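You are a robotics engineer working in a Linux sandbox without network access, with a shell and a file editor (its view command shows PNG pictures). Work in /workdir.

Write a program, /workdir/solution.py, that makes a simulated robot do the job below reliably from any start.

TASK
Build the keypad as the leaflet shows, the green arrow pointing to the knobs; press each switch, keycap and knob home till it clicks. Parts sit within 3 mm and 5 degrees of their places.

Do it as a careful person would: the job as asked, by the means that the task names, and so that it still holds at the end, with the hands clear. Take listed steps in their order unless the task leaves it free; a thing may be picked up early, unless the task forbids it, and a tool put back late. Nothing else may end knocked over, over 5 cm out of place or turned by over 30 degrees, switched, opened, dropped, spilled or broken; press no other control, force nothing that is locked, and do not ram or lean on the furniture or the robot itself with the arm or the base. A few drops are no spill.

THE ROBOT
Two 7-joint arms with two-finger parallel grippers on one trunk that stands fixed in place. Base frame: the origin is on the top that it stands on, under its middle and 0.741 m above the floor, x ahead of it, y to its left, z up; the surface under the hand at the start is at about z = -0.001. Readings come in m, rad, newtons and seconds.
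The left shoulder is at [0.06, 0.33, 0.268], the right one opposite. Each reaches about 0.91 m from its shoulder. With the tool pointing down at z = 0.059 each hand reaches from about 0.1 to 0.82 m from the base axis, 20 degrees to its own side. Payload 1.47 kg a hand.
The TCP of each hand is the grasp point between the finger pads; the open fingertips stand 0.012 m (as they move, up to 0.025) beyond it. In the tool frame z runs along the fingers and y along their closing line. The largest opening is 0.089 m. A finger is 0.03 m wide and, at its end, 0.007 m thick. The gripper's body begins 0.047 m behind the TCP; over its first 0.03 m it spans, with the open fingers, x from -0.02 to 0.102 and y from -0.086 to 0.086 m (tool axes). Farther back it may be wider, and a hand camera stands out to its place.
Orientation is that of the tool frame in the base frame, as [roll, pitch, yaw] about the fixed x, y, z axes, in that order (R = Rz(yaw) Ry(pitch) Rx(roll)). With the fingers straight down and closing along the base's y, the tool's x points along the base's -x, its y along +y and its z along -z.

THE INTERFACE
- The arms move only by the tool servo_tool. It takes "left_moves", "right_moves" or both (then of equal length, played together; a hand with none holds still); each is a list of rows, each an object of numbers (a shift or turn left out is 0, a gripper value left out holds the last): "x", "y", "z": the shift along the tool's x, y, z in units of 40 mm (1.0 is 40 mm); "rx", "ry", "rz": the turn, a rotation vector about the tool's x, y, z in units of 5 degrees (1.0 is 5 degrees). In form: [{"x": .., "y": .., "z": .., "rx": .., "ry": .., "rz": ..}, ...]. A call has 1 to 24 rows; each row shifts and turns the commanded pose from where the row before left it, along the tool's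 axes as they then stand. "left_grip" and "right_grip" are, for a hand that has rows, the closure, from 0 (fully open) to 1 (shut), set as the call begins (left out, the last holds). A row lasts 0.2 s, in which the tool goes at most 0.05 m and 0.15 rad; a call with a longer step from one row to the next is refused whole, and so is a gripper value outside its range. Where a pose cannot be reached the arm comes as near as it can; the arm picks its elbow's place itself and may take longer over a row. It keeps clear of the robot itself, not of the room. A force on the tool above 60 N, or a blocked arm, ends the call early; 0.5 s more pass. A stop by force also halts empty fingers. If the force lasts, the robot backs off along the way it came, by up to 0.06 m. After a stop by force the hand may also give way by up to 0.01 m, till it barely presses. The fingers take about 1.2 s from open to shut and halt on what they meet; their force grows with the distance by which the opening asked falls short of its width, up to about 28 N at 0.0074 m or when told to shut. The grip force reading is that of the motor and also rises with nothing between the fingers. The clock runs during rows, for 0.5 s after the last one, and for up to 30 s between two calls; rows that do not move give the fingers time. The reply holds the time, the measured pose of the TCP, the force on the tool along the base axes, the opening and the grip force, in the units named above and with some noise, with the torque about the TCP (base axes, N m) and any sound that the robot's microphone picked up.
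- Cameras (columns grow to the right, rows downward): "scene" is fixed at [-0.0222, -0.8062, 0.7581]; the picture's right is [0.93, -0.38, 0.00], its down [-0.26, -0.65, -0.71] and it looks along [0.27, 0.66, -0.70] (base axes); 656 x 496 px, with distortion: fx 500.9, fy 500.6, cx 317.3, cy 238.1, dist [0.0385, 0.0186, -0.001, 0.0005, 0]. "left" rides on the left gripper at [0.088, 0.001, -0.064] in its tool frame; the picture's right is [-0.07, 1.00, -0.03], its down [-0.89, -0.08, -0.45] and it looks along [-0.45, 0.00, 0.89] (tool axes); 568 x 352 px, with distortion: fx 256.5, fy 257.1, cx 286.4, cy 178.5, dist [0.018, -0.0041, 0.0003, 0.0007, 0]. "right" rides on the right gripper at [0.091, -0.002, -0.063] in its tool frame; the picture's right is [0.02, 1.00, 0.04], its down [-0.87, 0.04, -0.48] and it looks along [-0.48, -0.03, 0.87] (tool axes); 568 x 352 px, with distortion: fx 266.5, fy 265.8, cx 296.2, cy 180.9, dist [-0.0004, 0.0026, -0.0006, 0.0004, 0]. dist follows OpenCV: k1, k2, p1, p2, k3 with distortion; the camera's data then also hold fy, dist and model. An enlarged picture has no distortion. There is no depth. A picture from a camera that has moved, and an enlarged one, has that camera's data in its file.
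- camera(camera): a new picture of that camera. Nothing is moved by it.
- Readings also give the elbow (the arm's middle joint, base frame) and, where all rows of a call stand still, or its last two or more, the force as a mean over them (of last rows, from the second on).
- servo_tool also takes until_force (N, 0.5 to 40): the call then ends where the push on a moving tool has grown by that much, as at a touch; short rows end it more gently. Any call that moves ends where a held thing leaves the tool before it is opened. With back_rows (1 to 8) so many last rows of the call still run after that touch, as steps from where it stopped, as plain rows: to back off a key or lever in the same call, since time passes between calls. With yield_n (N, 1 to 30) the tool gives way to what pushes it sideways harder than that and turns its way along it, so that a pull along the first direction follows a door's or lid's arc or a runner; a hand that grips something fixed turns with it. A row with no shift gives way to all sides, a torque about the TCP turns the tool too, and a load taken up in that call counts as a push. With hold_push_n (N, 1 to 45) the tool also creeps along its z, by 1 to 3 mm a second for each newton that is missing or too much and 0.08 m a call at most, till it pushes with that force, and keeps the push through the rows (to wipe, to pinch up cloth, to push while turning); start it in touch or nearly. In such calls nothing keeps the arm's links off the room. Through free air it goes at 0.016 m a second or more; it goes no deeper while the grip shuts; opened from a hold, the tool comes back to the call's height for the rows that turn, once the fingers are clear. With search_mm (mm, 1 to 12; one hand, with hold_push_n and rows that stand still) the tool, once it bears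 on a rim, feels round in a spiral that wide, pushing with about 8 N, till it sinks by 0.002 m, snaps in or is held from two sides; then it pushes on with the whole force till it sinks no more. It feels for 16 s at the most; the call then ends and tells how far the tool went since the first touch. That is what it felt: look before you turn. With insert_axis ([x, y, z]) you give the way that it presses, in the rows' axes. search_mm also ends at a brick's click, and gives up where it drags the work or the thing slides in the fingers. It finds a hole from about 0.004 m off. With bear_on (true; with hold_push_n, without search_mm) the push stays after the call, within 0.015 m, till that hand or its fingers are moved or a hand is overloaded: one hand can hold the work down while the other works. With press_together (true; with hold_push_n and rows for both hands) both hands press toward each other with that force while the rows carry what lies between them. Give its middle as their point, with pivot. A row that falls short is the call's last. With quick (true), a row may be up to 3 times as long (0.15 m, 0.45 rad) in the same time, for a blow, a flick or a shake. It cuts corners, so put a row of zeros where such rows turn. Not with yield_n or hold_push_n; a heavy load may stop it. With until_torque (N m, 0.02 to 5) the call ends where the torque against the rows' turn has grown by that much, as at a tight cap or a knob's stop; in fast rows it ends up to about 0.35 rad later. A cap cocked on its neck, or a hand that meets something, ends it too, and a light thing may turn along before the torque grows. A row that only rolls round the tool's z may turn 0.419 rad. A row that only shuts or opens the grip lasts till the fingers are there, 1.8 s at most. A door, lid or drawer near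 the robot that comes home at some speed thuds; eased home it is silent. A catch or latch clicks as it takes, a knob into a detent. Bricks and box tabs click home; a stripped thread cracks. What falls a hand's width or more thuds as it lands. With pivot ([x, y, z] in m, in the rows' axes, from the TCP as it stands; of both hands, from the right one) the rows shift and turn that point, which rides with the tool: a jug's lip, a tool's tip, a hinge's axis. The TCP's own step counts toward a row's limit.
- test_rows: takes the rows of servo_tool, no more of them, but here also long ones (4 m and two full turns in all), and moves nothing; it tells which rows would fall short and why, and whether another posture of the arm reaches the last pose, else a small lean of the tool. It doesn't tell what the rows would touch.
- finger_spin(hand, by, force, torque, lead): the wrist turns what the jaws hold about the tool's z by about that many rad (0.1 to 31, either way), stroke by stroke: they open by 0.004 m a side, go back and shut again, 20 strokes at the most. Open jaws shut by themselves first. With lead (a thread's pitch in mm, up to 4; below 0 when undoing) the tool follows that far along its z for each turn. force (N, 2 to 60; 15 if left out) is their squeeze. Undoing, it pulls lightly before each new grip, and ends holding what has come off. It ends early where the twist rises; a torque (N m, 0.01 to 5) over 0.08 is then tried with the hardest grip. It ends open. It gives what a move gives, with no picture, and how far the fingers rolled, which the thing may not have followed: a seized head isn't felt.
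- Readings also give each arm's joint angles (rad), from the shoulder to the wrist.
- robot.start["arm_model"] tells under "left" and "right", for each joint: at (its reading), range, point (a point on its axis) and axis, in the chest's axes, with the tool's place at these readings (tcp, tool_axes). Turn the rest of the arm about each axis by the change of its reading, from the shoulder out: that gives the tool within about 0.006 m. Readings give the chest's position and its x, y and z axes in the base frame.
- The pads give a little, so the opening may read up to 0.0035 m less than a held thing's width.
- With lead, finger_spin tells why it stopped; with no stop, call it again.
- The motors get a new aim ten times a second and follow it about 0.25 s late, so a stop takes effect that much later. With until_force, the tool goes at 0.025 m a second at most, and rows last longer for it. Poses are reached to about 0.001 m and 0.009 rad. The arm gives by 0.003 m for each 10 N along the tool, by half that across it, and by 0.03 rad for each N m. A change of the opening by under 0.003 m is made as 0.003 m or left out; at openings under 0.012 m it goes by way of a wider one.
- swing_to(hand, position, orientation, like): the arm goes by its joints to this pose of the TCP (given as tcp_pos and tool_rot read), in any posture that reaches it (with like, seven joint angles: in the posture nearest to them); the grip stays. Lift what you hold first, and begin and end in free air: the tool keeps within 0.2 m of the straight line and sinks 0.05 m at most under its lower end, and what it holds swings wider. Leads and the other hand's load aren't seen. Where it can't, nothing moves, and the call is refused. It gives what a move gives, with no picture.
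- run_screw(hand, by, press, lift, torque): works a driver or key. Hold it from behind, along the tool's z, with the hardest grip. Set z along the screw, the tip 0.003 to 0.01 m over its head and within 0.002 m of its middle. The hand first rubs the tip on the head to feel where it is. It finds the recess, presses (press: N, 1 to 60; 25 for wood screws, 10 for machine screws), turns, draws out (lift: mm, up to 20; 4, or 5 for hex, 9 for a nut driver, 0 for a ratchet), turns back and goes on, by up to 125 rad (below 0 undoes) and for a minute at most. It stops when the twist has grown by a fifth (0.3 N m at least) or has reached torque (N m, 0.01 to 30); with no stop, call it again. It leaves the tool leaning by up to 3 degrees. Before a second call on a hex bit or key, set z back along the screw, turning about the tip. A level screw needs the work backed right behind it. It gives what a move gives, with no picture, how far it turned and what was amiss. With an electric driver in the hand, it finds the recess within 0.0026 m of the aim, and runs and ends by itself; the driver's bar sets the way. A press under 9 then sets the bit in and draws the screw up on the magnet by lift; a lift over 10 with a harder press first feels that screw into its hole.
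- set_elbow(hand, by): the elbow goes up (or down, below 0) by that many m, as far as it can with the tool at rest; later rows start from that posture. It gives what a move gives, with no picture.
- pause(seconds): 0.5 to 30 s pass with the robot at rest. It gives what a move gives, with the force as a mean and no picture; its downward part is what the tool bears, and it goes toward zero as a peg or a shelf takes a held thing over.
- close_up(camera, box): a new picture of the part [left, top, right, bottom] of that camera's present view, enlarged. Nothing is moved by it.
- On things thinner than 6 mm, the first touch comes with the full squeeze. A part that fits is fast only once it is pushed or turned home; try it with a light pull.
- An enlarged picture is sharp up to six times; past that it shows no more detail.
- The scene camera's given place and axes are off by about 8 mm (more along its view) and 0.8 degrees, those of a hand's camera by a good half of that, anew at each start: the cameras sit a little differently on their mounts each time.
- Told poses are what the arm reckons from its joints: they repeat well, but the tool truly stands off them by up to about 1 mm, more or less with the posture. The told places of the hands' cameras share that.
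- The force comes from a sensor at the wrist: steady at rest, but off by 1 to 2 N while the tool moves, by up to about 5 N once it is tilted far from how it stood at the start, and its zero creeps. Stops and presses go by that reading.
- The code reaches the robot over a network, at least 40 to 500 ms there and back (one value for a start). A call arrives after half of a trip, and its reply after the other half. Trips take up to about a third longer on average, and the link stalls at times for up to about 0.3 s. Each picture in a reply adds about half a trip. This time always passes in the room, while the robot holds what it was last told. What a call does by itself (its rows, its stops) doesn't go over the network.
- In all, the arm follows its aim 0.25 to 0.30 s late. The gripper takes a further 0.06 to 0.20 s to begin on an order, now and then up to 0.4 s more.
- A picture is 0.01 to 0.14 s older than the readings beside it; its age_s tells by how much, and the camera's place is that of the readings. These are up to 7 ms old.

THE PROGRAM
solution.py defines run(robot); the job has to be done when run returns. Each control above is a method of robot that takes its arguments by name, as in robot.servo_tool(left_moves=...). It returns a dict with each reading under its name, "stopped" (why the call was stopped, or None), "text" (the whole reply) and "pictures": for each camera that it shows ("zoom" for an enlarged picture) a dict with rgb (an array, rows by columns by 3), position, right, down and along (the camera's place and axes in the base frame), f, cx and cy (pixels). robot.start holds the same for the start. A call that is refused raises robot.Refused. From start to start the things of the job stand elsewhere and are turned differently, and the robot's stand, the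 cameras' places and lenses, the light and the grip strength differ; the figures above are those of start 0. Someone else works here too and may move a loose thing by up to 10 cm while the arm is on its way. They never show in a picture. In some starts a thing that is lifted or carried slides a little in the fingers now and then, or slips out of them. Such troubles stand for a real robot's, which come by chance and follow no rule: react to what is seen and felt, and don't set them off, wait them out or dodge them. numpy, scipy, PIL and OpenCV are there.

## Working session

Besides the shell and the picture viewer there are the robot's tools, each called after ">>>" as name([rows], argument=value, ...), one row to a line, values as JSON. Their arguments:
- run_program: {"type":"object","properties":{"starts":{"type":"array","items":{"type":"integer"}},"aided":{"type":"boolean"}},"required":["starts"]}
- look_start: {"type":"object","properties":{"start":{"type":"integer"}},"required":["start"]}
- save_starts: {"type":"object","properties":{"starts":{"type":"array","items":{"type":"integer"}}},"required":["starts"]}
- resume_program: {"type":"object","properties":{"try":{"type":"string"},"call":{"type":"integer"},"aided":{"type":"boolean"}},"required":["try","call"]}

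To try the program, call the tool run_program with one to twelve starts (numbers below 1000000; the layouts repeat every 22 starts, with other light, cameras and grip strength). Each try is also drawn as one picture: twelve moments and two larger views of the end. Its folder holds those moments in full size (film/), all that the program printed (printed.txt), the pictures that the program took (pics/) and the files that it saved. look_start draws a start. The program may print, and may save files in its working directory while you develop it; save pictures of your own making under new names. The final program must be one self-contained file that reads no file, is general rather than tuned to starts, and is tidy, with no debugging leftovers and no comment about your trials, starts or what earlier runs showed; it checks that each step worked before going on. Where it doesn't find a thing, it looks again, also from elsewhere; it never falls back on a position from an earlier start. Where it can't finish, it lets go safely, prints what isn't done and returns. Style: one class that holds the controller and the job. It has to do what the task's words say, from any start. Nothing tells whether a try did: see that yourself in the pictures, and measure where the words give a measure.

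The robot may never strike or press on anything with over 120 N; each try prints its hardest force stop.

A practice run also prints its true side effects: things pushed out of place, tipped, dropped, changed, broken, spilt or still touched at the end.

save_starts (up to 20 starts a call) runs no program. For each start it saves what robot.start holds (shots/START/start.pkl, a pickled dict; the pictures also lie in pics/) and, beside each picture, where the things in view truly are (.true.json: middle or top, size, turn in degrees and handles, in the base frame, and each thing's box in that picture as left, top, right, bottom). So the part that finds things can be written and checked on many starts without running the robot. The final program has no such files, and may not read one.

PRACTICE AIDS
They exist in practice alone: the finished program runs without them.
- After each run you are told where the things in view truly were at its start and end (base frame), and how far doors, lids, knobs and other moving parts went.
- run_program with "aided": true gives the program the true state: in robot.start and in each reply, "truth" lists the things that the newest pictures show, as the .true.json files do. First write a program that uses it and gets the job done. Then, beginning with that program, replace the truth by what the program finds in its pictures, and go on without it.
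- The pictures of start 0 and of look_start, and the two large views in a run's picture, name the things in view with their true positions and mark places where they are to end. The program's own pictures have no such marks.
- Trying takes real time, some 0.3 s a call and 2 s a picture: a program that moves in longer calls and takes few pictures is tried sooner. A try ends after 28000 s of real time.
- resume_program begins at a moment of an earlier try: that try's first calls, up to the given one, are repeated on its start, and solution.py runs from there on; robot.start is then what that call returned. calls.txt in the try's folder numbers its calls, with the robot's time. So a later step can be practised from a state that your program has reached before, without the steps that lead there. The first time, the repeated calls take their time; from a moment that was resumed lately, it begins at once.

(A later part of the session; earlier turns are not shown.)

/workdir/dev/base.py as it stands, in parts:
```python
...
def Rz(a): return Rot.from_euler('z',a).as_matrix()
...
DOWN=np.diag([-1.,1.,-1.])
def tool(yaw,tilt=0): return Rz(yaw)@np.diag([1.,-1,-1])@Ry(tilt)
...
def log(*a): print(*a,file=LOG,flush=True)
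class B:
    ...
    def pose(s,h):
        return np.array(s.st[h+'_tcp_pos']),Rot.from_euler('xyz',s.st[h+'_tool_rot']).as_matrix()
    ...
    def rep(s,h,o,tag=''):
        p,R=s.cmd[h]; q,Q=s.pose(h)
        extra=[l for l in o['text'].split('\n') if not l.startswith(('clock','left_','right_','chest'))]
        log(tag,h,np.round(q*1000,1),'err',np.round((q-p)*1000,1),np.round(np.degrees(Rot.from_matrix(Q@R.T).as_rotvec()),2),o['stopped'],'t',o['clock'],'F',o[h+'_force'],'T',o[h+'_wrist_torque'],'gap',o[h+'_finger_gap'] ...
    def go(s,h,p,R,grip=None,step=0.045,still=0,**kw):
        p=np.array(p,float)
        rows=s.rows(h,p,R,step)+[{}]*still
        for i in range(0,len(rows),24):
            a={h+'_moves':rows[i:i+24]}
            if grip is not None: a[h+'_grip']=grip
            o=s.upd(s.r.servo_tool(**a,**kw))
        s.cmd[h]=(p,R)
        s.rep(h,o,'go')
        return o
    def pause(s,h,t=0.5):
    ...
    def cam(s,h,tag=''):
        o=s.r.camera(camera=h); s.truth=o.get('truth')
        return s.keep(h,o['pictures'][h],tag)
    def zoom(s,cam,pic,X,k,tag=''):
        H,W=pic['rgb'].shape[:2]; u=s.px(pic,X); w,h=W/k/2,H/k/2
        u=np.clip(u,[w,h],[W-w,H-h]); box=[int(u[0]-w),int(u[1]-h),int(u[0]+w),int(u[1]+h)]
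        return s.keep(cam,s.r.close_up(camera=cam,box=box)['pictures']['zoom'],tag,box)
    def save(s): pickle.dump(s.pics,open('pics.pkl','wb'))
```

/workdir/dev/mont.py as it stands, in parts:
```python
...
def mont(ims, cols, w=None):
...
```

View /workdir/runs/005_start5/film.png

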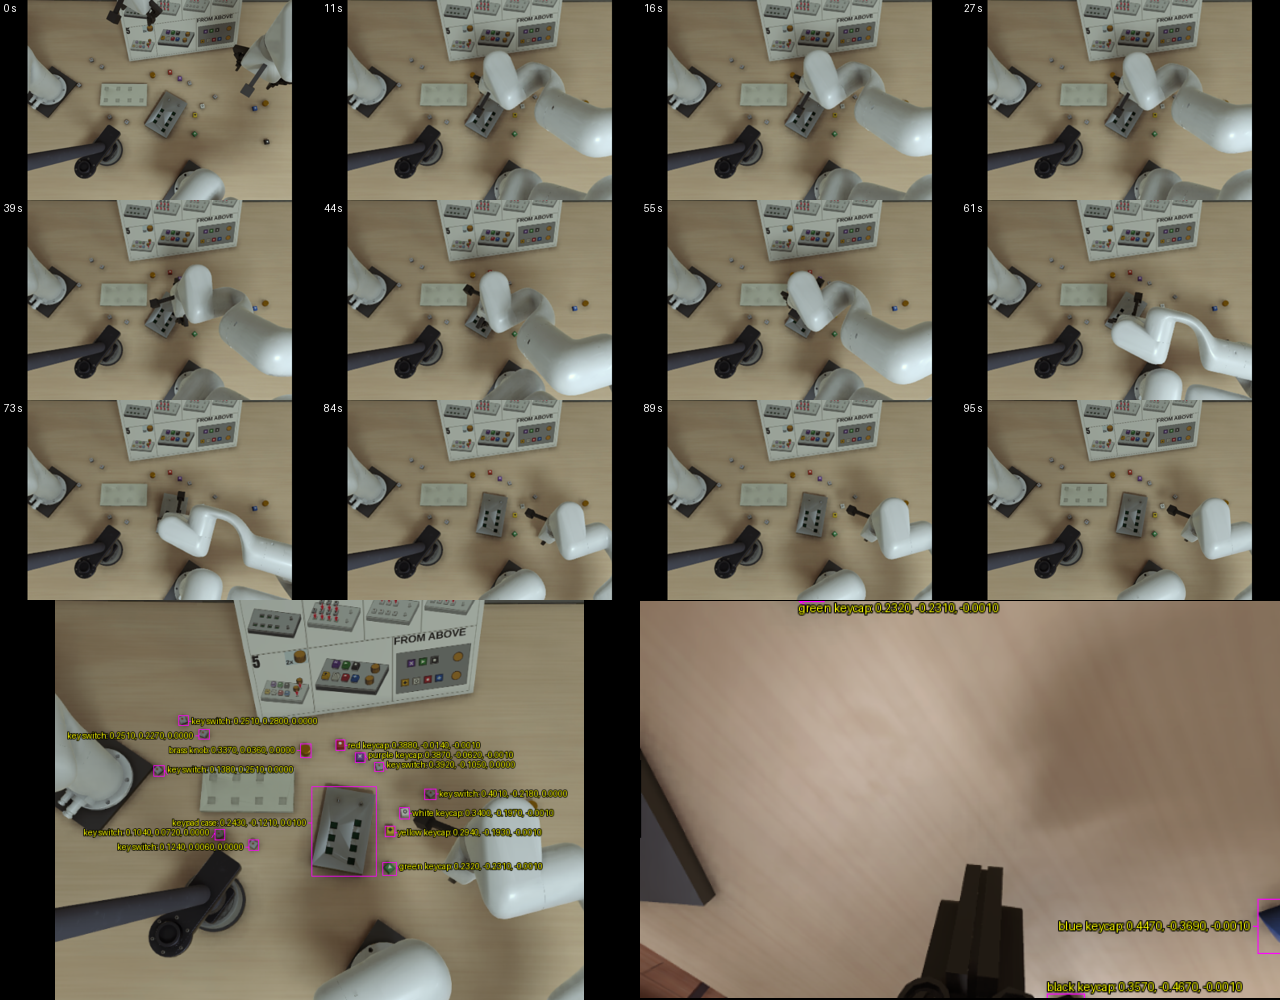

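```bash
cd /workdir; ls runs/005_start5/film; cat runs/005_start5/printed.txt | head; grep -A22 "^go left" runs/004_start5/printed.txt | grep -E "left_(joint|elbow)"; python3 - <<'E'
import pickle
for i in list(range(24))+[44,45]:
    s=pickle.load(open(f'shots/{i}/start.pkl','rb'))
    print(i,s['left_joint angles'],s['right_joint angles'],s['pictures']['scene']['position'].round(2))
E
```

```text
00_0s.png
01_11s.png
02_16s.png
03_27s.png
04_39s.png
05_44s.png
06_55s.png
07_61s.png
08_73s.png
09_84s.png
10_89s.png
11_95s.png
left_joint angles: [0.67, -0.723, -0.408, 2.391, -0.267, 1.435, -2.751]
left_elbow: [-0.0501, 0.4439, 0.5201]
0 [0.262, 0.337, 0.438, 1.517, -0.147, 1.319, -2.428] [-1.168, -0.192, 0.782, 1.85, 0.136, 1.431, 2.726] [-0.02 -0.81  0.76]
1 [1.101, -0.738, -0.614, 2.19, -0.4, 1.588, -2.529] [0.476, 0.003, 0.099, 1.99, -0.002, 1.148, -2.564] [ 0.04 -0.69  0.48]
2 [1.23, -0.611, -0.77, 2.32, -0.426, 1.312, -2.468] [0.967, -0.389, -0.319, 2.154, -0.122, 1.361, -2.445] [ 0.03 -0.01  1.09]
3 [0.52, -0.49, -0.223, 2.22, -0.099, 1.4, -2.801] [0.49, -0.017, 0.072, 2.002, 0.002, 1.157, -2.58] [-0.09  0.01  0.78]
4 [0.379, 0.08, 0.241, 1.979, -0.021, 1.086, -2.512] [1.531, -1.04, -1.154, 2.002, -0.916, 1.676, -2.601] [ 0.26 -0.92  0.41]
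5 [0.864, -0.304, -0.206, 2.105, -0.063, 1.335, -2.463] [1.41, -0.876, -0.85, 2.201, -0.614, 1.606, -2.384] [ 0.03 -0.25  1.  ]
6 [1.239, -0.51, -0.728, 2.164, -0.333, 1.382, -2.501] [1.148, -0.4, -0.658, 2.155, -0.248, 1.316, -2.548] [-0.11 -0.35  0.93]
7 [1.272, -0.408, -0.74, 2.11, -0.279, 1.349, -2.506] [1.134, -0.485, -0.677, 2.253, -0.307, 1.29, -2.536] [-0.07 -0.    1.02]
8 [1.272, -0.438, -0.782, 2.236, -0.321, 1.243, -2.494] [1.152, -0.36, -0.651, 2.124, -0.22, 1.312, -2.553] [-0.19 -0.31  0.87]
9 [0.442, 0.024, 0.157, 1.929, -0.003, 1.19, -2.543] [-0.955, -0.586, 0.538, 2.19, 0.286, 1.475, 2.615] [-0.06  0.08  1.09]
10 [0.836, -0.23, -0.361, 2.072, -0.084, 1.285, -2.632] [1.061, -0.616, -0.422, 2.208, -0.237, 1.508, -2.416] [-0.11 -0.07  1.02]
11 [0.634, -0.206, 0.038, 1.943, 0.009, 1.407, -2.471] [1.388, -0.862, -1.026, 2.183, -0.71, 1.518, -2.529] [ 0.07 -0.3   1.05]
12 [0.761, -0.229, -0.084, 1.972, -0.019, 1.396, -2.459] [1.093, -0.635, -0.67, 2.33, -0.387, 1.351, -2.529] [0.17 0.65 0.77]
13 [0.967, -0.307, -0.293, 2.112, -0.093, 1.325, -2.435] [1.335, -0.855, -1.0, 2.103, -0.689, 1.588, -2.616] [ 0.17 -0.98  0.32]
14 [1.335, -0.339, -0.904, 2.093, -0.276, 1.276, -2.601] [1.11, -0.6, -0.648, 2.231, -0.351, 1.422, -2.536] [0.03 0.05 1.08]
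15 [0.857, -0.297, -0.201, 2.121, -0.061, 1.312, -2.461] [1.141, -0.456, -0.654, 2.155, -0.278, 1.365, -2.545] [-0.09 -0.05  1.04]
16 [1.122, -0.579, -0.463, 2.206, -0.248, 1.468, -2.389] [1.134, -0.497, -0.653, 2.175, -0.3, 1.381, -2.541] [-0.09 -0.    0.78]
17 [0.524, -0.073, 0.007, 2.014, 0.0, 1.199, -2.611] [1.108, -0.637, -0.62, 2.15, -0.353, 1.534, -2.543] [0.08 0.65 0.67]
18 [-0.93, -0.278, 0.531, 2.236, 0.152, 1.15, 2.662] [0.504, 0.035, 0.096, 1.946, -0.003, 1.164, -2.538] [-0.13 -0.05  1.03]
19 [0.867, -0.274, -0.197, 2.009, -0.054, 1.407, -2.454] [1.388, -0.705, -1.171, 2.108, -0.651, 1.398, -2.686] [-0.08  0.02  0.97]
20 [0.799, -0.55, -0.435, 2.231, -0.223, 1.424, -2.684] [0.501, 0.028, 0.096, 1.944, -0.003, 1.169, -2.543] [0.94 0.47 0.78]
21 [1.089, -0.497, -0.426, 2.15, -0.199, 1.452, -2.409] [1.025, -0.422, -0.367, 2.119, -0.15, 1.422, -2.431] [-0.3   0.25  0.74]
22 [0.541, 0.211, 0.211, 1.459, -0.044, 1.475, -2.389] [-0.955, -0.656, 0.529, 2.258, 0.314, 1.475, 2.59] [-0.28 -1.11  0.84]
23 [1.056, -0.581, -0.412, 2.183, -0.222, 1.499, -2.424] [1.168, -0.26, -0.677, 2.194, -0.176, 1.157, -2.562] [-0.07  0.81  0.48]
44 [0.147, 0.375, 0.532, 1.491, -0.192, 1.326, -2.449] [-1.119, -0.483, 0.723, 2.152, 0.319, 1.375, 2.621] [-0.02  0.14  1.05]
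45 [1.222, -0.572, -0.714, 2.19, -0.367, 1.415, -2.491] [1.023, -0.421, -0.363, 2.1, -0.147, 1.438, -2.433] [ 0.04 -0.04  1.  ]
```

```bash
cd /workdir; cat > /tmp/a.py <<'E'
import pickle, json, numpy as np, cv2, sys
sys.path.insert(0,'dev'); from mont import mont
def proj(p,X):
    R=np.array([p['right'],p['down'],p['along']]); d=(X-p['position'])@R.T
    x,y=d[...,0]/d[...,2],d[...,1]/d[...,2]; k=p['dist']; r=x*x+y*y; g=1+k[0]*r+k[1]*r*r
    bad=(d[...,2]<0)|(r>2.2)
    return np.where(bad,-1,p['cx']+p['f']*x*g).astype('f4'),(p['cy']+p['fy']*y*g).astype('f4')
res=0.0042
xs=np.arange(0.95,-0.2,-res); ys=np.arange(1.0,-1.0,-res)
X=np.stack([*np.meshgrid(xs,ys,indexing='ij'),np.full((len(xs),len(ys)),-0.005)],-1)
ims=[]
for i in range(22):
    out=np.zeros((*X.shape[:2],3),np.uint8)
    for j in [i+44,i+22,i]:
      try: s=pickle.load(open(f'shots/{j}/start.pkl','rb'))
      except: continue
      for c in('scene','right','left'):
        p=s['pictures'][c]; u,v=proj(p,X); im=cv2.remap(p['rgb'][...,::-1],u,v,1); m=im.sum(2)>0; out[m]=im[m]
    out=np.clip(out*1.3,0,255).astype('u1')
    for y in(0.6,0.8,0): cv2.line(out,(int((1-y)/res),0),(int((1-y)/res),999),(0,255,0),1)
    for y in(.33,-.33): cv2.circle(out,(int((1-y)/res),int(.89/res)),15,(0,0,255))
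    cv2.putText(out,str(i),(420,20),0,0.7,(0,255,255),2); ims.append(out)
cv2.imwrite('view/a.png',mont(ims,4))
E
python3 /tmp/a.py
```

```text
(no output)
```

View /workdir/view/a.png

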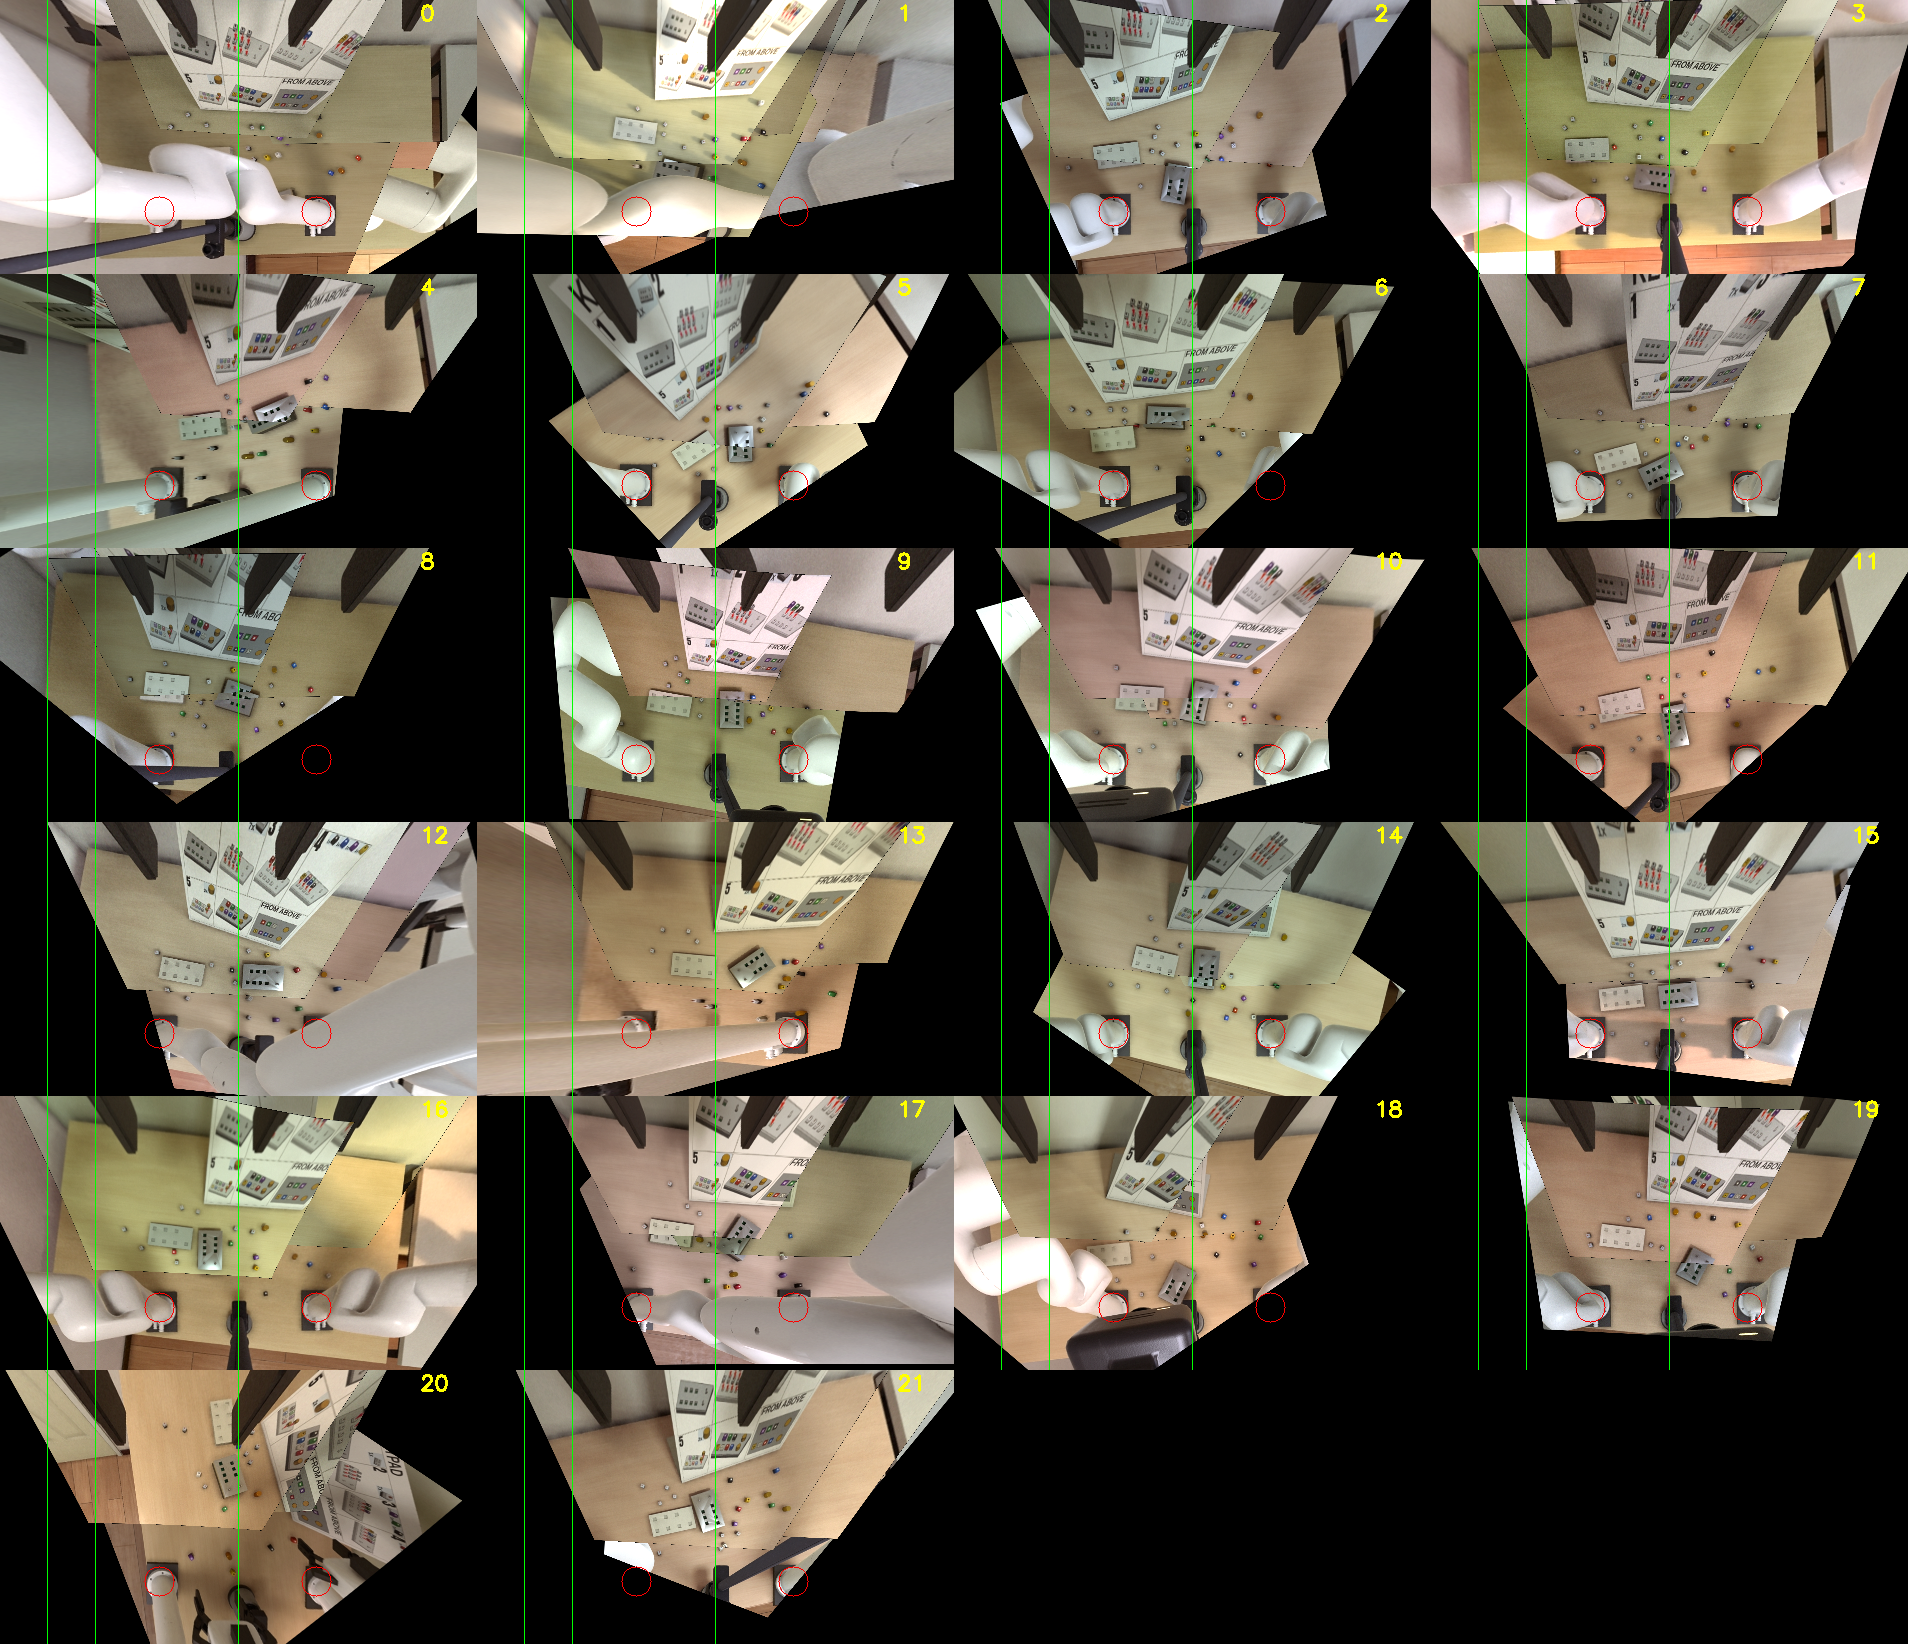

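```bash
cd /workdir; cat > dev/ba0.py <<'E'
import pickle, numpy as np, cv2, sys
sys.path.insert(0,'dev'); from mont import mont
from scipy.spatial.transform import Rotation as Rot
from scipy.optimize import least_squares
from scipy.ndimage import map_coordinates
np.set_printoptions(suppress=True,linewidth=200,precision=3)
P=[p for p in pickle.load(open('runs/005_start5/pics.pkl','rb')) if p['tag']=='case']
def proj(p,X,m=np.zeros(9)):
    R=np.array([p['right'],p['down'],p['along']]); d=(X-p['position'])@R.T
    d=(d-m[:3])@Rot.from_rotvec(m[3:6]).as_matrix()
    x,y=d[...,0]/d[...,2],d[...,1]/d[...,2]
    x=x*(1+m[6])+m[7]; y=y*(1+m[6])+m[8]
    if 'dist' in p:
        k=p['dist']; r=x*x+y*y; g=1+k[0]*r+k[1]*r*r
        x,y=x*g+2*k[2]*x*y+k[3]*(r+2*x*x),y*g+k[2]*(r+2*y*y)+2*k[3]*x*y
    return np.stack([p['cx']+p['f']*x,p['cy']+p.get('fy',p['f'])*y],-1)
def back(p,u,z):
    d=np.array([(u[0]-p['cx'])/p['f'],(u[1]-p['cy'])/p['f'],1])@np.array([p['right'],p['down'],p['along']])
    return p['position']+d*(z-p['position'][2])/d[2]
obs=[];ims=[]
for i,p in enumerate(P):
    g=p['rgb'][...,0].astype('f4'); m=(g<0.45*cv2.medianBlur(p['rgb'][...,0],151)).astype('u1')
    im=p['rgb'][...,::-1].copy()
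    for c in cv2.findContours(m,cv2.RETR_EXTERNAL,cv2.CHAIN_APPROX_NONE)[0]:
        q=cv2.approxPolyDP(cv2.convexHull(c),0.04*cv2.arcLength(c,1),1)[:,0].astype(float)
        if len(q)!=4 or q.min()<4 or q[:,1].max()>346: continue
        W=np.array([back(p,u,0.012) for u in q]); L=np.linalg.norm(W-np.roll(W,1,0),axis=1)
        if L.min()<0.011 or L.max()>0.016: continue
        lines=[]
        for a,b in zip(q,np.roll(q,-1,0)):
            t=(b-a)/np.linalg.norm(b-a); n=np.array([t[1],-t[0]]); n*=np.sign(n@(a-q.mean(0)))
            S=a+np.linspace(.15,.85,15)[:,None]*(b-a); o=np.arange(-3.5,3.6,.25)
            U=S[:,None]+o[None,:,None]*n; v=map_coordinates(g,[U[...,1],U[...,0]],order=1); d=np.clip(np.gradient(v,axis=1),0,None)**2
            E=S+((d*o).sum(1)/d.sum(1))[:,None]*n
            vx,vy,x0,y0=cv2.fitLine(E.astype('f4'),cv2.DIST_L2,0,.01,.01).ravel(); lines.append([vy,-vx,vx*y0-vy*x0])
        for k in range(4):
            x=np.cross(lines[k-1],lines[k]); u=x[:2]/x[2]; obs.append((i,u,back(p,u,0.012),W.mean(0))); cv2.circle(im,tuple(u.astype(int)),2,(0,0,255))
    ims.append(im)
# label
c0=np.array([.232,-.102,0]); R0=Rot.from_euler('z',3,degrees=True).as_matrix()
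H=[]
for i,u,w,c in obs:
    if i==0 and not any(np.linalg.norm(c-h)<.005 for h in H): H.append(c)
H=np.array(H); print((H-c0)@R0*1000)
lab=[]
for i,u,w,c in obs:
    k=np.linalg.norm(H-c,axis=1).argmin(); d=(w-c)@R0; lab.append(k*4+(d[0]>0)*2+(d[1]>0))
lab=np.array(lab); I=np.array([o[0] for o in obs]); U=np.array([o[1] for o in obs]); W=np.array([o[2] for o in obs])
X0=np.array([W[lab==k].mean(0) for k in range(len(H)*4)])
for nm,free in((6,0),(9,0),(6,1),(9,1)):
    def res(v):
        m=np.zeros(9); m[:nm]=v[:nm]; X=v[9:9+X0.size].reshape(-1,3); J=v[9+X0.size:].reshape(-1,6)
        return np.concatenate([(proj(P[i],X[lab[I==i]],m+np.r_[J[i//2]*free,0,0,0])-U[I==i]).ravel() for i in range(len(P))]+[(J/[.0003,.0003,.0003,.001,.001,.001]*.15).ravel()])
    s=least_squares(res,np.r_[np.zeros(9),X0.ravel(),np.zeros(48)],x_scale=1e-3)
    print(nm,free,'rms',s.fun[:-48].std(),'mount',s.x[:9]*1000)
    r=s.fun[:-48].reshape(-1,2); print(np.array([r[I==i].mean(0) for i in range(len(P))]).T.round(2))
    X=((s.x[9:9+X0.size].reshape(-1,3)-c0)@R0*1000).reshape(-1,4,3)
    if nm==6 and free: print(X.mean(1),(X[:,3]-X[:,0]).mean(0)); print(s.x[-48:].reshape(-1,6).round(5)*1000)
    print('mean',X.mean((0,1)))
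print([(p['box'],p['f'],p['cx'],p['cy']) for p in P[:4]])
F=[p for p in pickle.load(open('runs/005_start5/pics.pkl','rb')) if p['tag']=='fing']
cv2.imwrite('view/a.png',mont([ims[1],ims[6],ims[9]]+[np.clip(p['rgb'][...,::-1]*2.,0,255).astype('u1') for p in (F[6],F[7],F[11])],3))
E
python3 dev/ba0.py
```

```text
[[ 22.708 -23.027  12.   ]
 [ 10.063  21.895  12.   ]
 [ -2.575 -23.046  12.   ]
 [-15.307  21.973  12.   ]
 [-28.01  -22.943  12.   ]
 [-40.881  22.052  12.   ]
 [-53.653 -22.905  12.   ]]
6 0 rms 10.862518798520089 mount [    -0.971    -16.591      8.245    -55.643     -5.374    191.907 -10281.762 -19953.603 -20877.392]
[[-2.6  -5.62 -3.48 -7.9   0.14  0.01  2.17  4.07  1.71  3.13  3.72  7.1  -1.51 -3.43  0.99  2.23]
 [-3.92 -8.18  3.57  7.14  2.07  3.62 -4.25 -9.01 -3.59 -7.45 -3.81 -7.67 11.13 21.73 -4.96  2.23]]
mean [-20.572  -1.687   5.128]
9 0 rms 10.698990824065525 mount [  -1.128  -12.416   15.271 -180.147 -253.743   70.573  656.088 -483.43   338.967]
[[-2.41 -6.17 -3.9  -8.44  0.53  1.56  2.31  4.31  2.7   4.75  2.33  5.78 -1.21 -2.85  0.08  0.32]
 [-4.66 -9.83  3.18  6.21  2.61  3.59 -4.48 -9.48 -2.83 -5.75 -2.09 -4.7  10.69 20.85 -5.77  0.53]]
mean [-10.525  -1.994   5.881]
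6 1 rms 7.517583798203363 mount [  19.381    4.765   34.752   78.104 -146.413  115.553 -695.615  754.959 -769.739]
[[ 0.18 -0.16  0.12 -0.11 -0.23  0.21  0.11 -0.07  0.21 -0.07 -0.39  0.21  0.16 -0.11  0.25 -0.19]
 [ 0.61 -0.43  0.09  0.06  0.07  0.    0.21 -0.1   0.19 -0.08  0.53 -0.29  0.18 -0.13 -4.83  2.68]]
[[ 13.429 -23.007   9.13 ]
 [  8.231  14.17    8.881]
 [ -5.208 -19.768  13.254]
 [-11.64   17.018  10.963]
 [-26.204 -16.408  13.859]
 [-31.309  19.652  16.873]
 [-43.996 -12.04   21.216]] [11.898  8.831 -1.903]
[[ -3.91   1.76   2.79  23.98   7.37 -43.94]
 [ -6.62  -1.08  -3.22 -17.89  24.75  -4.14]
 [ -4.35  -2.11  -4.62 -14.36  19.25 -25.64]
 [  4.14  -3.19  -6.51 -13.14 -10.1  -50.5 ]
 [  6.07  -0.6    7.39 -15.24  13.57  24.05]
 [  3.72  -8.69  -9.11 -40.56 -17.52  -7.54]
 [ -4.42   8.47   8.39   6.11  17.19  32.91]
 [  5.38   5.45   4.89  71.1  -54.51  74.8 ]]
mean [-13.814  -2.912  13.454]
9 1 rms 7.501885837880964 mount [  21.662    9.309   38.544   86.083 -102.656  150.645  -48.032   76.564   15.055]
[[ 0.17 -0.1   0.14 -0.12 -0.14  0.17  0.11 -0.07  0.19 -0.06 -0.3   0.16  0.17 -0.1   0.34 -0.2 ]
 [ 0.49 -0.36  0.14  0.    0.06  0.04  0.22 -0.07  0.21 -0.07  0.53 -0.3   0.18 -0.13 -4.91  2.75]]
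mean [-13.943  -2.738  15.907]
[(None, 290.6, 299.4, 177.6), ([171, 20, 455, 196], 584.8, 257.3, 314.0), (None, 290.6, 299.4, 177.6), ([172, 14, 456, 190], 585.4, 255.3, 325.9)]
```

View /workdir/view/a.png

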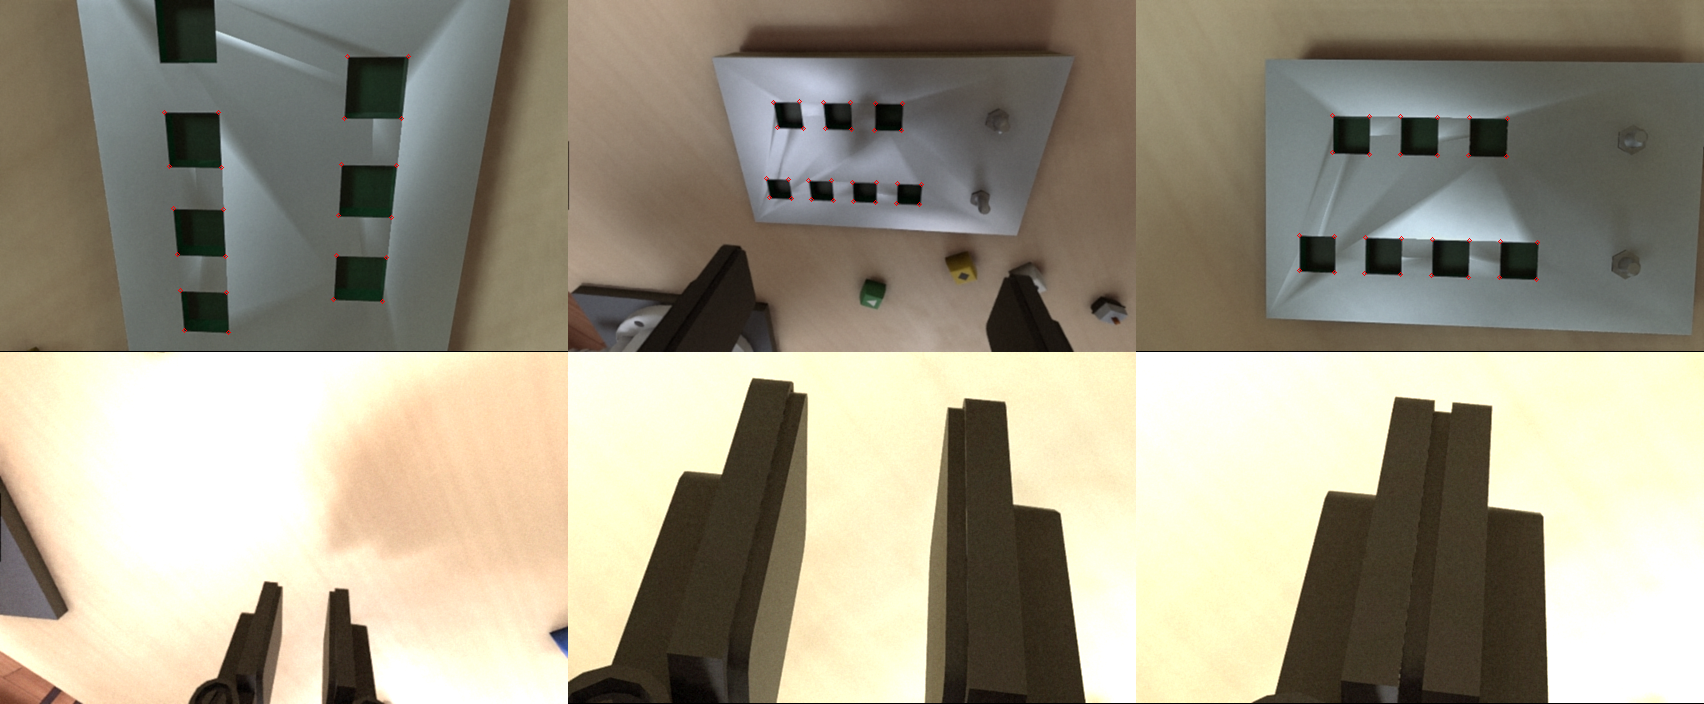

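```bash
cd /workdir; python3 - <<'E'
s=open('dev/ba0.py').read()
s=s.replace("    k=np.linalg.norm(H-c,axis=1).argmin();","""    C=np.array([o[3] for o in obs if o[0]==i]); sh=min((h-C[0] for h in H),key=lambda t:np.linalg.norm(C[:,None]+t-H,axis=2).min(1).mean()+.05*np.linalg.norm(t))
    k=np.linalg.norm(H-c-sh,axis=1).argmin();""").replace("print((H-c0)@R0*1000)","")
open('dev/ba0.py','w').write(s)
E
python3 dev/ba0.py
```

```text
6 0 rms 0.4400105473130391 mount [   -2.029    -3.961    -4.434     4.183     5.089   -13.261 -1384.09   7092.186 -5630.736]
[[ 0.41  0.45 -0.14 -0.59  0.07 -0.19  0.4   0.51  0.4   0.25  0.23  0.08 -0.13 -0.7  -0.05 -0.52]
 [ 0.1  -0.33  0.02 -0.42 -0.03 -0.46  0.2  -0.11  0.34  0.32  0.69  0.95  0.09 -0.32  0.01 -0.43]]
mean [-22.124  -4.726  15.622]
9 0 rms 0.41904090646174297 mount [ -1.995  -3.825  -4.61   18.306   8.495 -14.949 -37.247   5.689 -16.904]
[[ 0.39  0.47 -0.12 -0.53  0.03 -0.29  0.39  0.48  0.35  0.15  0.23  0.08 -0.07 -0.58 -0.01 -0.49]
 [ 0.09 -0.31  0.07 -0.27 -0.02 -0.46  0.22 -0.08  0.27  0.17  0.65  0.84  0.1  -0.3   0.05 -0.45]]
mean [-22.982  -4.963  16.11 ]
6 1 rms 0.23350458326797188 mount [   -1.214    -4.14     -2.214     5.148    -0.289    -1.328 -6695.043  9602.945  -759.186]
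[[ 0.13 -0.07  0.13 -0.07  0.14 -0.09  0.12 -0.06  0.22 -0.09  0.15 -0.09  0.17 -0.09  0.15 -0.09]
 [ 0.19 -0.11  0.17 -0.1   0.15 -0.11  0.21 -0.1   0.16 -0.07  0.17 -0.1   0.2  -0.1   0.18 -0.11]]
[[ 15.112 -23.095  15.352]
 [  2.752  20.595  15.399]
 [ -9.571 -23.097  15.43 ]
 [-21.934  20.579  15.488]
 [-34.251 -23.089  15.544]
 [-46.621  20.571  15.585]
 [-58.938 -23.118  15.566]] [13.383 13.394 -0.037]
[[ 0.15 -0.02  0.06  0.43  0.    0.23]
 [-0.    0.02 -0.14  0.42 -0.79 -0.22]
 [-0.08 -0.21  0.12 -0.3  -0.53 -0.18]
 [-0.02  0.1  -0.09  0.6   0.72  0.14]
 [ 0.17  0.17  0.02  0.15  1.09  1.13]
 [-0.13  0.22  0.02 -0.49  0.62 -0.36]
 [-0.01 -0.1   0.04 -0.15 -0.8  -0.11]
 [-0.07 -0.17 -0.03 -0.65 -0.3  -0.63]]
mean [-21.921  -4.379  15.48 ]
9 1 rms 0.2330870715842743 mount [-1.473 -4.108 -2.196  4.131 -0.824 -3.959  0.72  -2.458  1.048]
[[ 0.13 -0.08  0.13 -0.07  0.13 -0.09  0.12 -0.06  0.22 -0.09  0.15 -0.08  0.17 -0.09  0.15 -0.09]
 [ 0.19 -0.11  0.17 -0.1   0.15 -0.11  0.21 -0.1   0.16 -0.07  0.17 -0.1   0.2  -0.1   0.18 -0.11]]
mean [-21.879  -4.434  15.548]
[(None, 290.6, 299.4, 177.6), ([171, 20, 455, 196], 584.8, 257.3, 314.0), (None, 290.6, 299.4, 177.6), ([172, 14, 456, 190], 585.4, 255.3, 325.9)]
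```

```bash
cd /workdir; cat > /tmp/a.py <<'E'
exec(open('dev/ba0.py').read().split('obs=[]')[0])
c0=np.array([.232,-.102,0]); R0=Rot.from_euler('z',3,degrees=True).as_matrix()
m=np.array([-1.214,-4.14,-2.214,5.148,-0.289,-1.328,0,0,0])/1000
s=0.9495e-3; c=c0+R0@np.array([-0.07e-3,-1.26e-3,15.5e-3])
ims=[]
def circ(x,y,z,r): a=np.linspace(0,6.283,24); return np.c_[x+r*np.cos(a),y+r*np.sin(a),z+0*a]
for i in (9,7,11,13):
    p=P[i]; K=4; im=cv2.resize(np.clip(p['rgb'][...,::-1]*1.5,0,255).astype('u1'),None,fx=K,fy=K,interpolation=cv2.INTER_CUBIC)
    pr=lambda X:(proj(p,c+np.array(X)@R0.T*s,m))*K
    for L in [circ(58,y,z,r) for y in(-23,23) for z,r in((0,6),(13,2))]+[[[82,50,0],[82,-50,0],[-82,-50,0],[-82,50,0]],[[82,50,-24],[82,-50,-24],[-82,-50,-24],[-82,50,-24]]]:
        cv2.polylines(im,[(pr(L)*16).astype('i4')],True,(0,0,255),1,16,4)
    for y in(-23,23):
        u=pr([58,y,6]); 
        if 100<u[0]<im.shape[1]-100 and 50<u[1]<im.shape[0]-50: ims.append(cv2.getRectSubPix(im,(300,300),tuple(map(float,u))))
import json
for n,pt in(('014',(58,23,6)),('012',(58,-23,6))):
    p=json.load(open(f'runs/004_start5/pics/{n}_zoom.json')); p={k:np.array(v) for k,v in p.items()}; K=2
    im=cv2.resize(np.clip(cv2.imread(f'runs/004_start5/pics/{n}_zoom.png')*1.5,0,255).astype('u1'),None,fx=K,fy=K)
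    for L in [circ(58,y,z,r) for y in(-23,23) for z,r in((0,6),(13,2),(11.5,3))]:
        cv2.polylines(im,[(pr(L)*16).astype('i4')],True,(0,0,255),1,16,4)
    ims.append(cv2.getRectSubPix(im,(300,300),tuple(map(float,pr(pt)))))
cv2.imwrite('view/a.png',mont(ims,4)); print(c)
E
python3 /tmp/a.py
```

```text
[ 0.232 -0.103  0.015]
```

View /workdir/view/a.png

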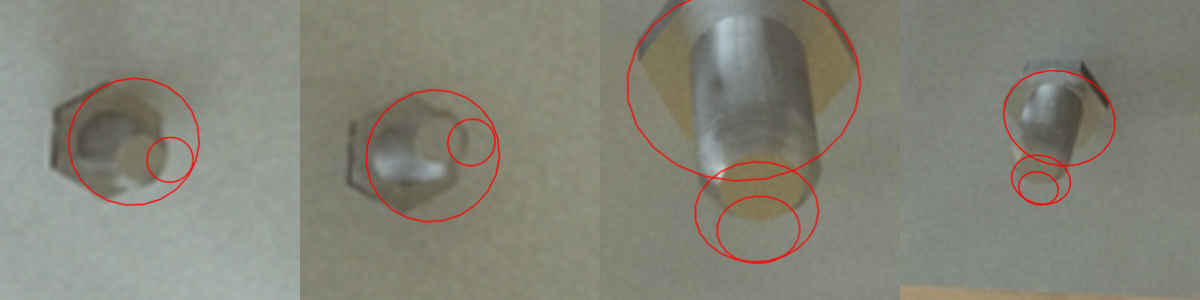

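```bash
cd /workdir; python3 - <<'E'
s=open('dev/base.py').read()
a=s.index("        extra=["); b=s.index("    def go(")
s=s[:a]+"""        extra=[l for l in o['text'].split('\\n') if not l.startswith(('clock','left_','right_','chest','stopped in','hardest','stops so')) and 'joints allow' not in l]
        log(tag,np.round(q*1000,1),'e',np.round((q-p)*1000,1),(o['stopped'] or '')[29:70],'F',o[h+'_force'],'gap',o[h+'_finger_gap'],o[h+'_grasp_force'],*extra)
"""+s[b:]
s=s.replace("        s.rep(h,o,'go')\n","""        if tag or o['stopped'] or 'out of reach' in o['text'] or 'sound' in o['text']: s.rep(h,o,tag)
        if 'out of reach' in o['text']: s.save(); raise SystemError('reach')
        if o['stopped']: s.cmd[h]=(np.r_[p[:2],s.pose(h)[0][2]],R) if 'line' in o['stopped'] else s.pose(h)
""").replace("still=0,**kw","still=0,tag='',**kw")
open('dev/base.py','w').write(s)
E
cat dev/base.py > solution.py; cat >> solution.py <<'E'
def run(robot):
    b=B(robot); h='right'
    b.go('left',[0.35,0.25,0.3],DOWN)
    S=0.9495e-3; R0=Rz(np.radians(3)); c=np.array([.232,-.102,0])+R0@np.array([-0.07e-3,-1.26e-3,0])
    at=lambda x,y:c+R0@np.array([x,y,0])*S
    Z=lambda z:np.array([0,0,z]); TIP=0.0245; tab=-0.008; top=0.0155
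    g=lambda w:1-w/0.0889
    jobs=[('sw',(0.401,-0.218),167,0.0085,at(16,-23)),('sw',(0.392,-0.105),140,0.004,at(-10,-23)+[.001,.001,0]),
          ('cap',(0.294,-0.193),121,0.004,at(16,-23)),('cap',(0.34,-0.197),134,0.002,at(-10,-23)+[.001,.001,0]),('knob',(0.337,0.036),120,0.005,at(55.5,23))]
    for nm,xy,yaw,hg,tg in jobs:
        log('=====',nm,np.round(tg*1000,1))
        p=np.r_[xy,0]; R=tool(np.radians(yaw))
        for dy,tl in((-40,20),(0,0)):
            Rv=tool(np.radians(yaw+dy),np.radians(tl))
            b.go(h,p+Z(0.055)-Rv[:,0]*[1,1,0]*(0.06 if tl else 0.03),Rv,grip=g(0.03),still=3)
            pic=b.cam(h,nm); b.zoom(h,pic,p,4,nm)
        b.go(h,p+Z(0.05),R)
        b.go(h,p+Z(tab+TIP+hg),R,step=0.01,tag='down')
        b.go(h,p+Z(tab+TIP+hg),R,grip=1,tag='grip')
        pic=b.cam(h,nm+'held'); b.zoom(h,pic,p,4,nm+'held')
        b.go(h,p+Z(0.085),R,tag='lift')
        R=tool(np.radians(183))
        b.go(h,tg+Z(0.085),R)
        z0=top+TIP+hg+{'sw':0.004,'cap':0.014,'knob':0.016}[nm]
        b.go(h,tg+Z(z0),R,step=0.01,still=2,tag='over')
        pic=b.cam(h,nm+'held'); b.zoom(h,pic,b.pose(h)[0]-Z(TIP+.004),4,nm+'held')
        for f in(3,5,8,10):
            b.go(h,b.cmd[h][0]-Z(0.016),R,step=0.001,until_force=f,tag='push%d'%f)
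        for k in range(4): b.go(h,b.cmd[h][0]-Z(0.002),R,step=0.001,tag='step')
        b.go(h,b.cmd[h][0]+Z(0.006),R,step=0.002,tag='ease')
        b.go(h,b.cmd[h][0],R,grip=g(0.028),tag='open')
        b.go(h,tg+Z(0.075),R,step=0.01)
        pic=b.cam(h,nm+'set'); b.zoom(h,pic,tg+Z(top+.005),4,nm+'set')
        b.go(h,tg+Z(0.075),R,grip=1)
        b.go(h,b.cmd[h][0]-Z(0.03),R,step=0.0015,until_force=2,tag='touch')
        for k in range(7): b.go(h,b.cmd[h][0]-Z(0.002),R,step=0.001,tag='step')
        b.go(h,tg+Z(0.085),R,step=0.01)
        b.go(h,tg+Z(0.085),R,grip=g(0.04))
        pic=b.cam(h,nm+'set'); b.zoom(h,pic,tg+Z(top+.005),4,nm+'set')
        log([t for t in b.truth if np.linalg.norm(np.array(t['centre'][:2])-tg[:2])<.01])
    b.save()
E
```

```text
(no output)
```

>>> run_program(starts=[5], aided=true)

```text
start 5: the program ran to its end; ended at 260 s after 211 calls; force stops 0; side effects: none; picture: runs/006_start5/film.png
truly, at the start (base frame, m): keypad case middle [0.232, -0.102, 0.01], turned 3.0 degrees; key switch middle [0.251, 0.227, 0.0], turned -168.0 degrees; purple keycap middle [0.387, -0.062, -0.001], turned -57.0 degrees; key switch middle [0.392, -0.105, 0.0], turned 50.0 degrees; green keycap middle [0.232, -0.231, -0.001], turned 165.0 degrees; key switch middle [0.124, 0.006, 0.0], turned -178.0 degrees; black keycap middle [0.357, -0.467, -0.001], turned -48.0 degrees; key switch middle [0.401, -0.218, 0.0], turned 77.0 degrees; yellow keycap middle [0.294, -0.193, -0.001], turned 121.0 degrees; key switch middle [0.251, 0.28, 0.0], turned -32.0 degrees; white keycap middle [0.34, -0.197, -0.001], turned 44.0 degrees; key switch middle [0.104, 0.072, 0.0], turned 151.0 degrees; red keycap middle [0.388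, -0.014, -0.001], turned -52.0 degrees; key switch middle [0.138, 0.251, 0.0], turned 170.0 degrees; blue keycap middle [0.447, -0.369, -0.001], turned 43.0 degrees; brass knob middle [0.337, 0.036, 0.0], turned 157.0 degrees
truly, at the end (base frame, m): keypad case middle [0.245, -0.088, 0.01], turned 5.0 degrees; key switch middle [0.251, 0.227, 0.0], turned -168.0 degrees; purple keycap middle [0.387, -0.062, -0.001], turned -57.0 degrees; key switch middle [0.238, -0.111, 0.017], turned 95.0 degrees; green keycap middle [0.232, -0.231, -0.001], turned 165.0 degrees; key switch middle [0.124, 0.006, 0.0], turned -178.0 degrees; black keycap middle [0.357, -0.467, -0.001], turned -48.0 degrees; key switch middle [0.263, -0.109, 0.017], turned 95.0 degrees; yellow keycap middle [0.253, -0.116, 0.026], turned -174.0 degrees; key switch middle [0.251, 0.28, 0.0], turned -32.0 degrees; white keycap middle [0.202, -0.124, 0.022], turned 95.0 degrees; key switch middle [0.104, 0.072, 0.0], turned 151.0 degrees; red keycap middle [0.388, -0.014, -0.001], turned -52.0 degrees; key switch middle [0.138, 0.251, 0.0], turned 170.0 degrees; blue keycap middle [0.447, -0.369, -0.001], turned 43.0 degrees; brass knob middle [0.286, -0.076, 0.023], turned -141.0 degrees
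```

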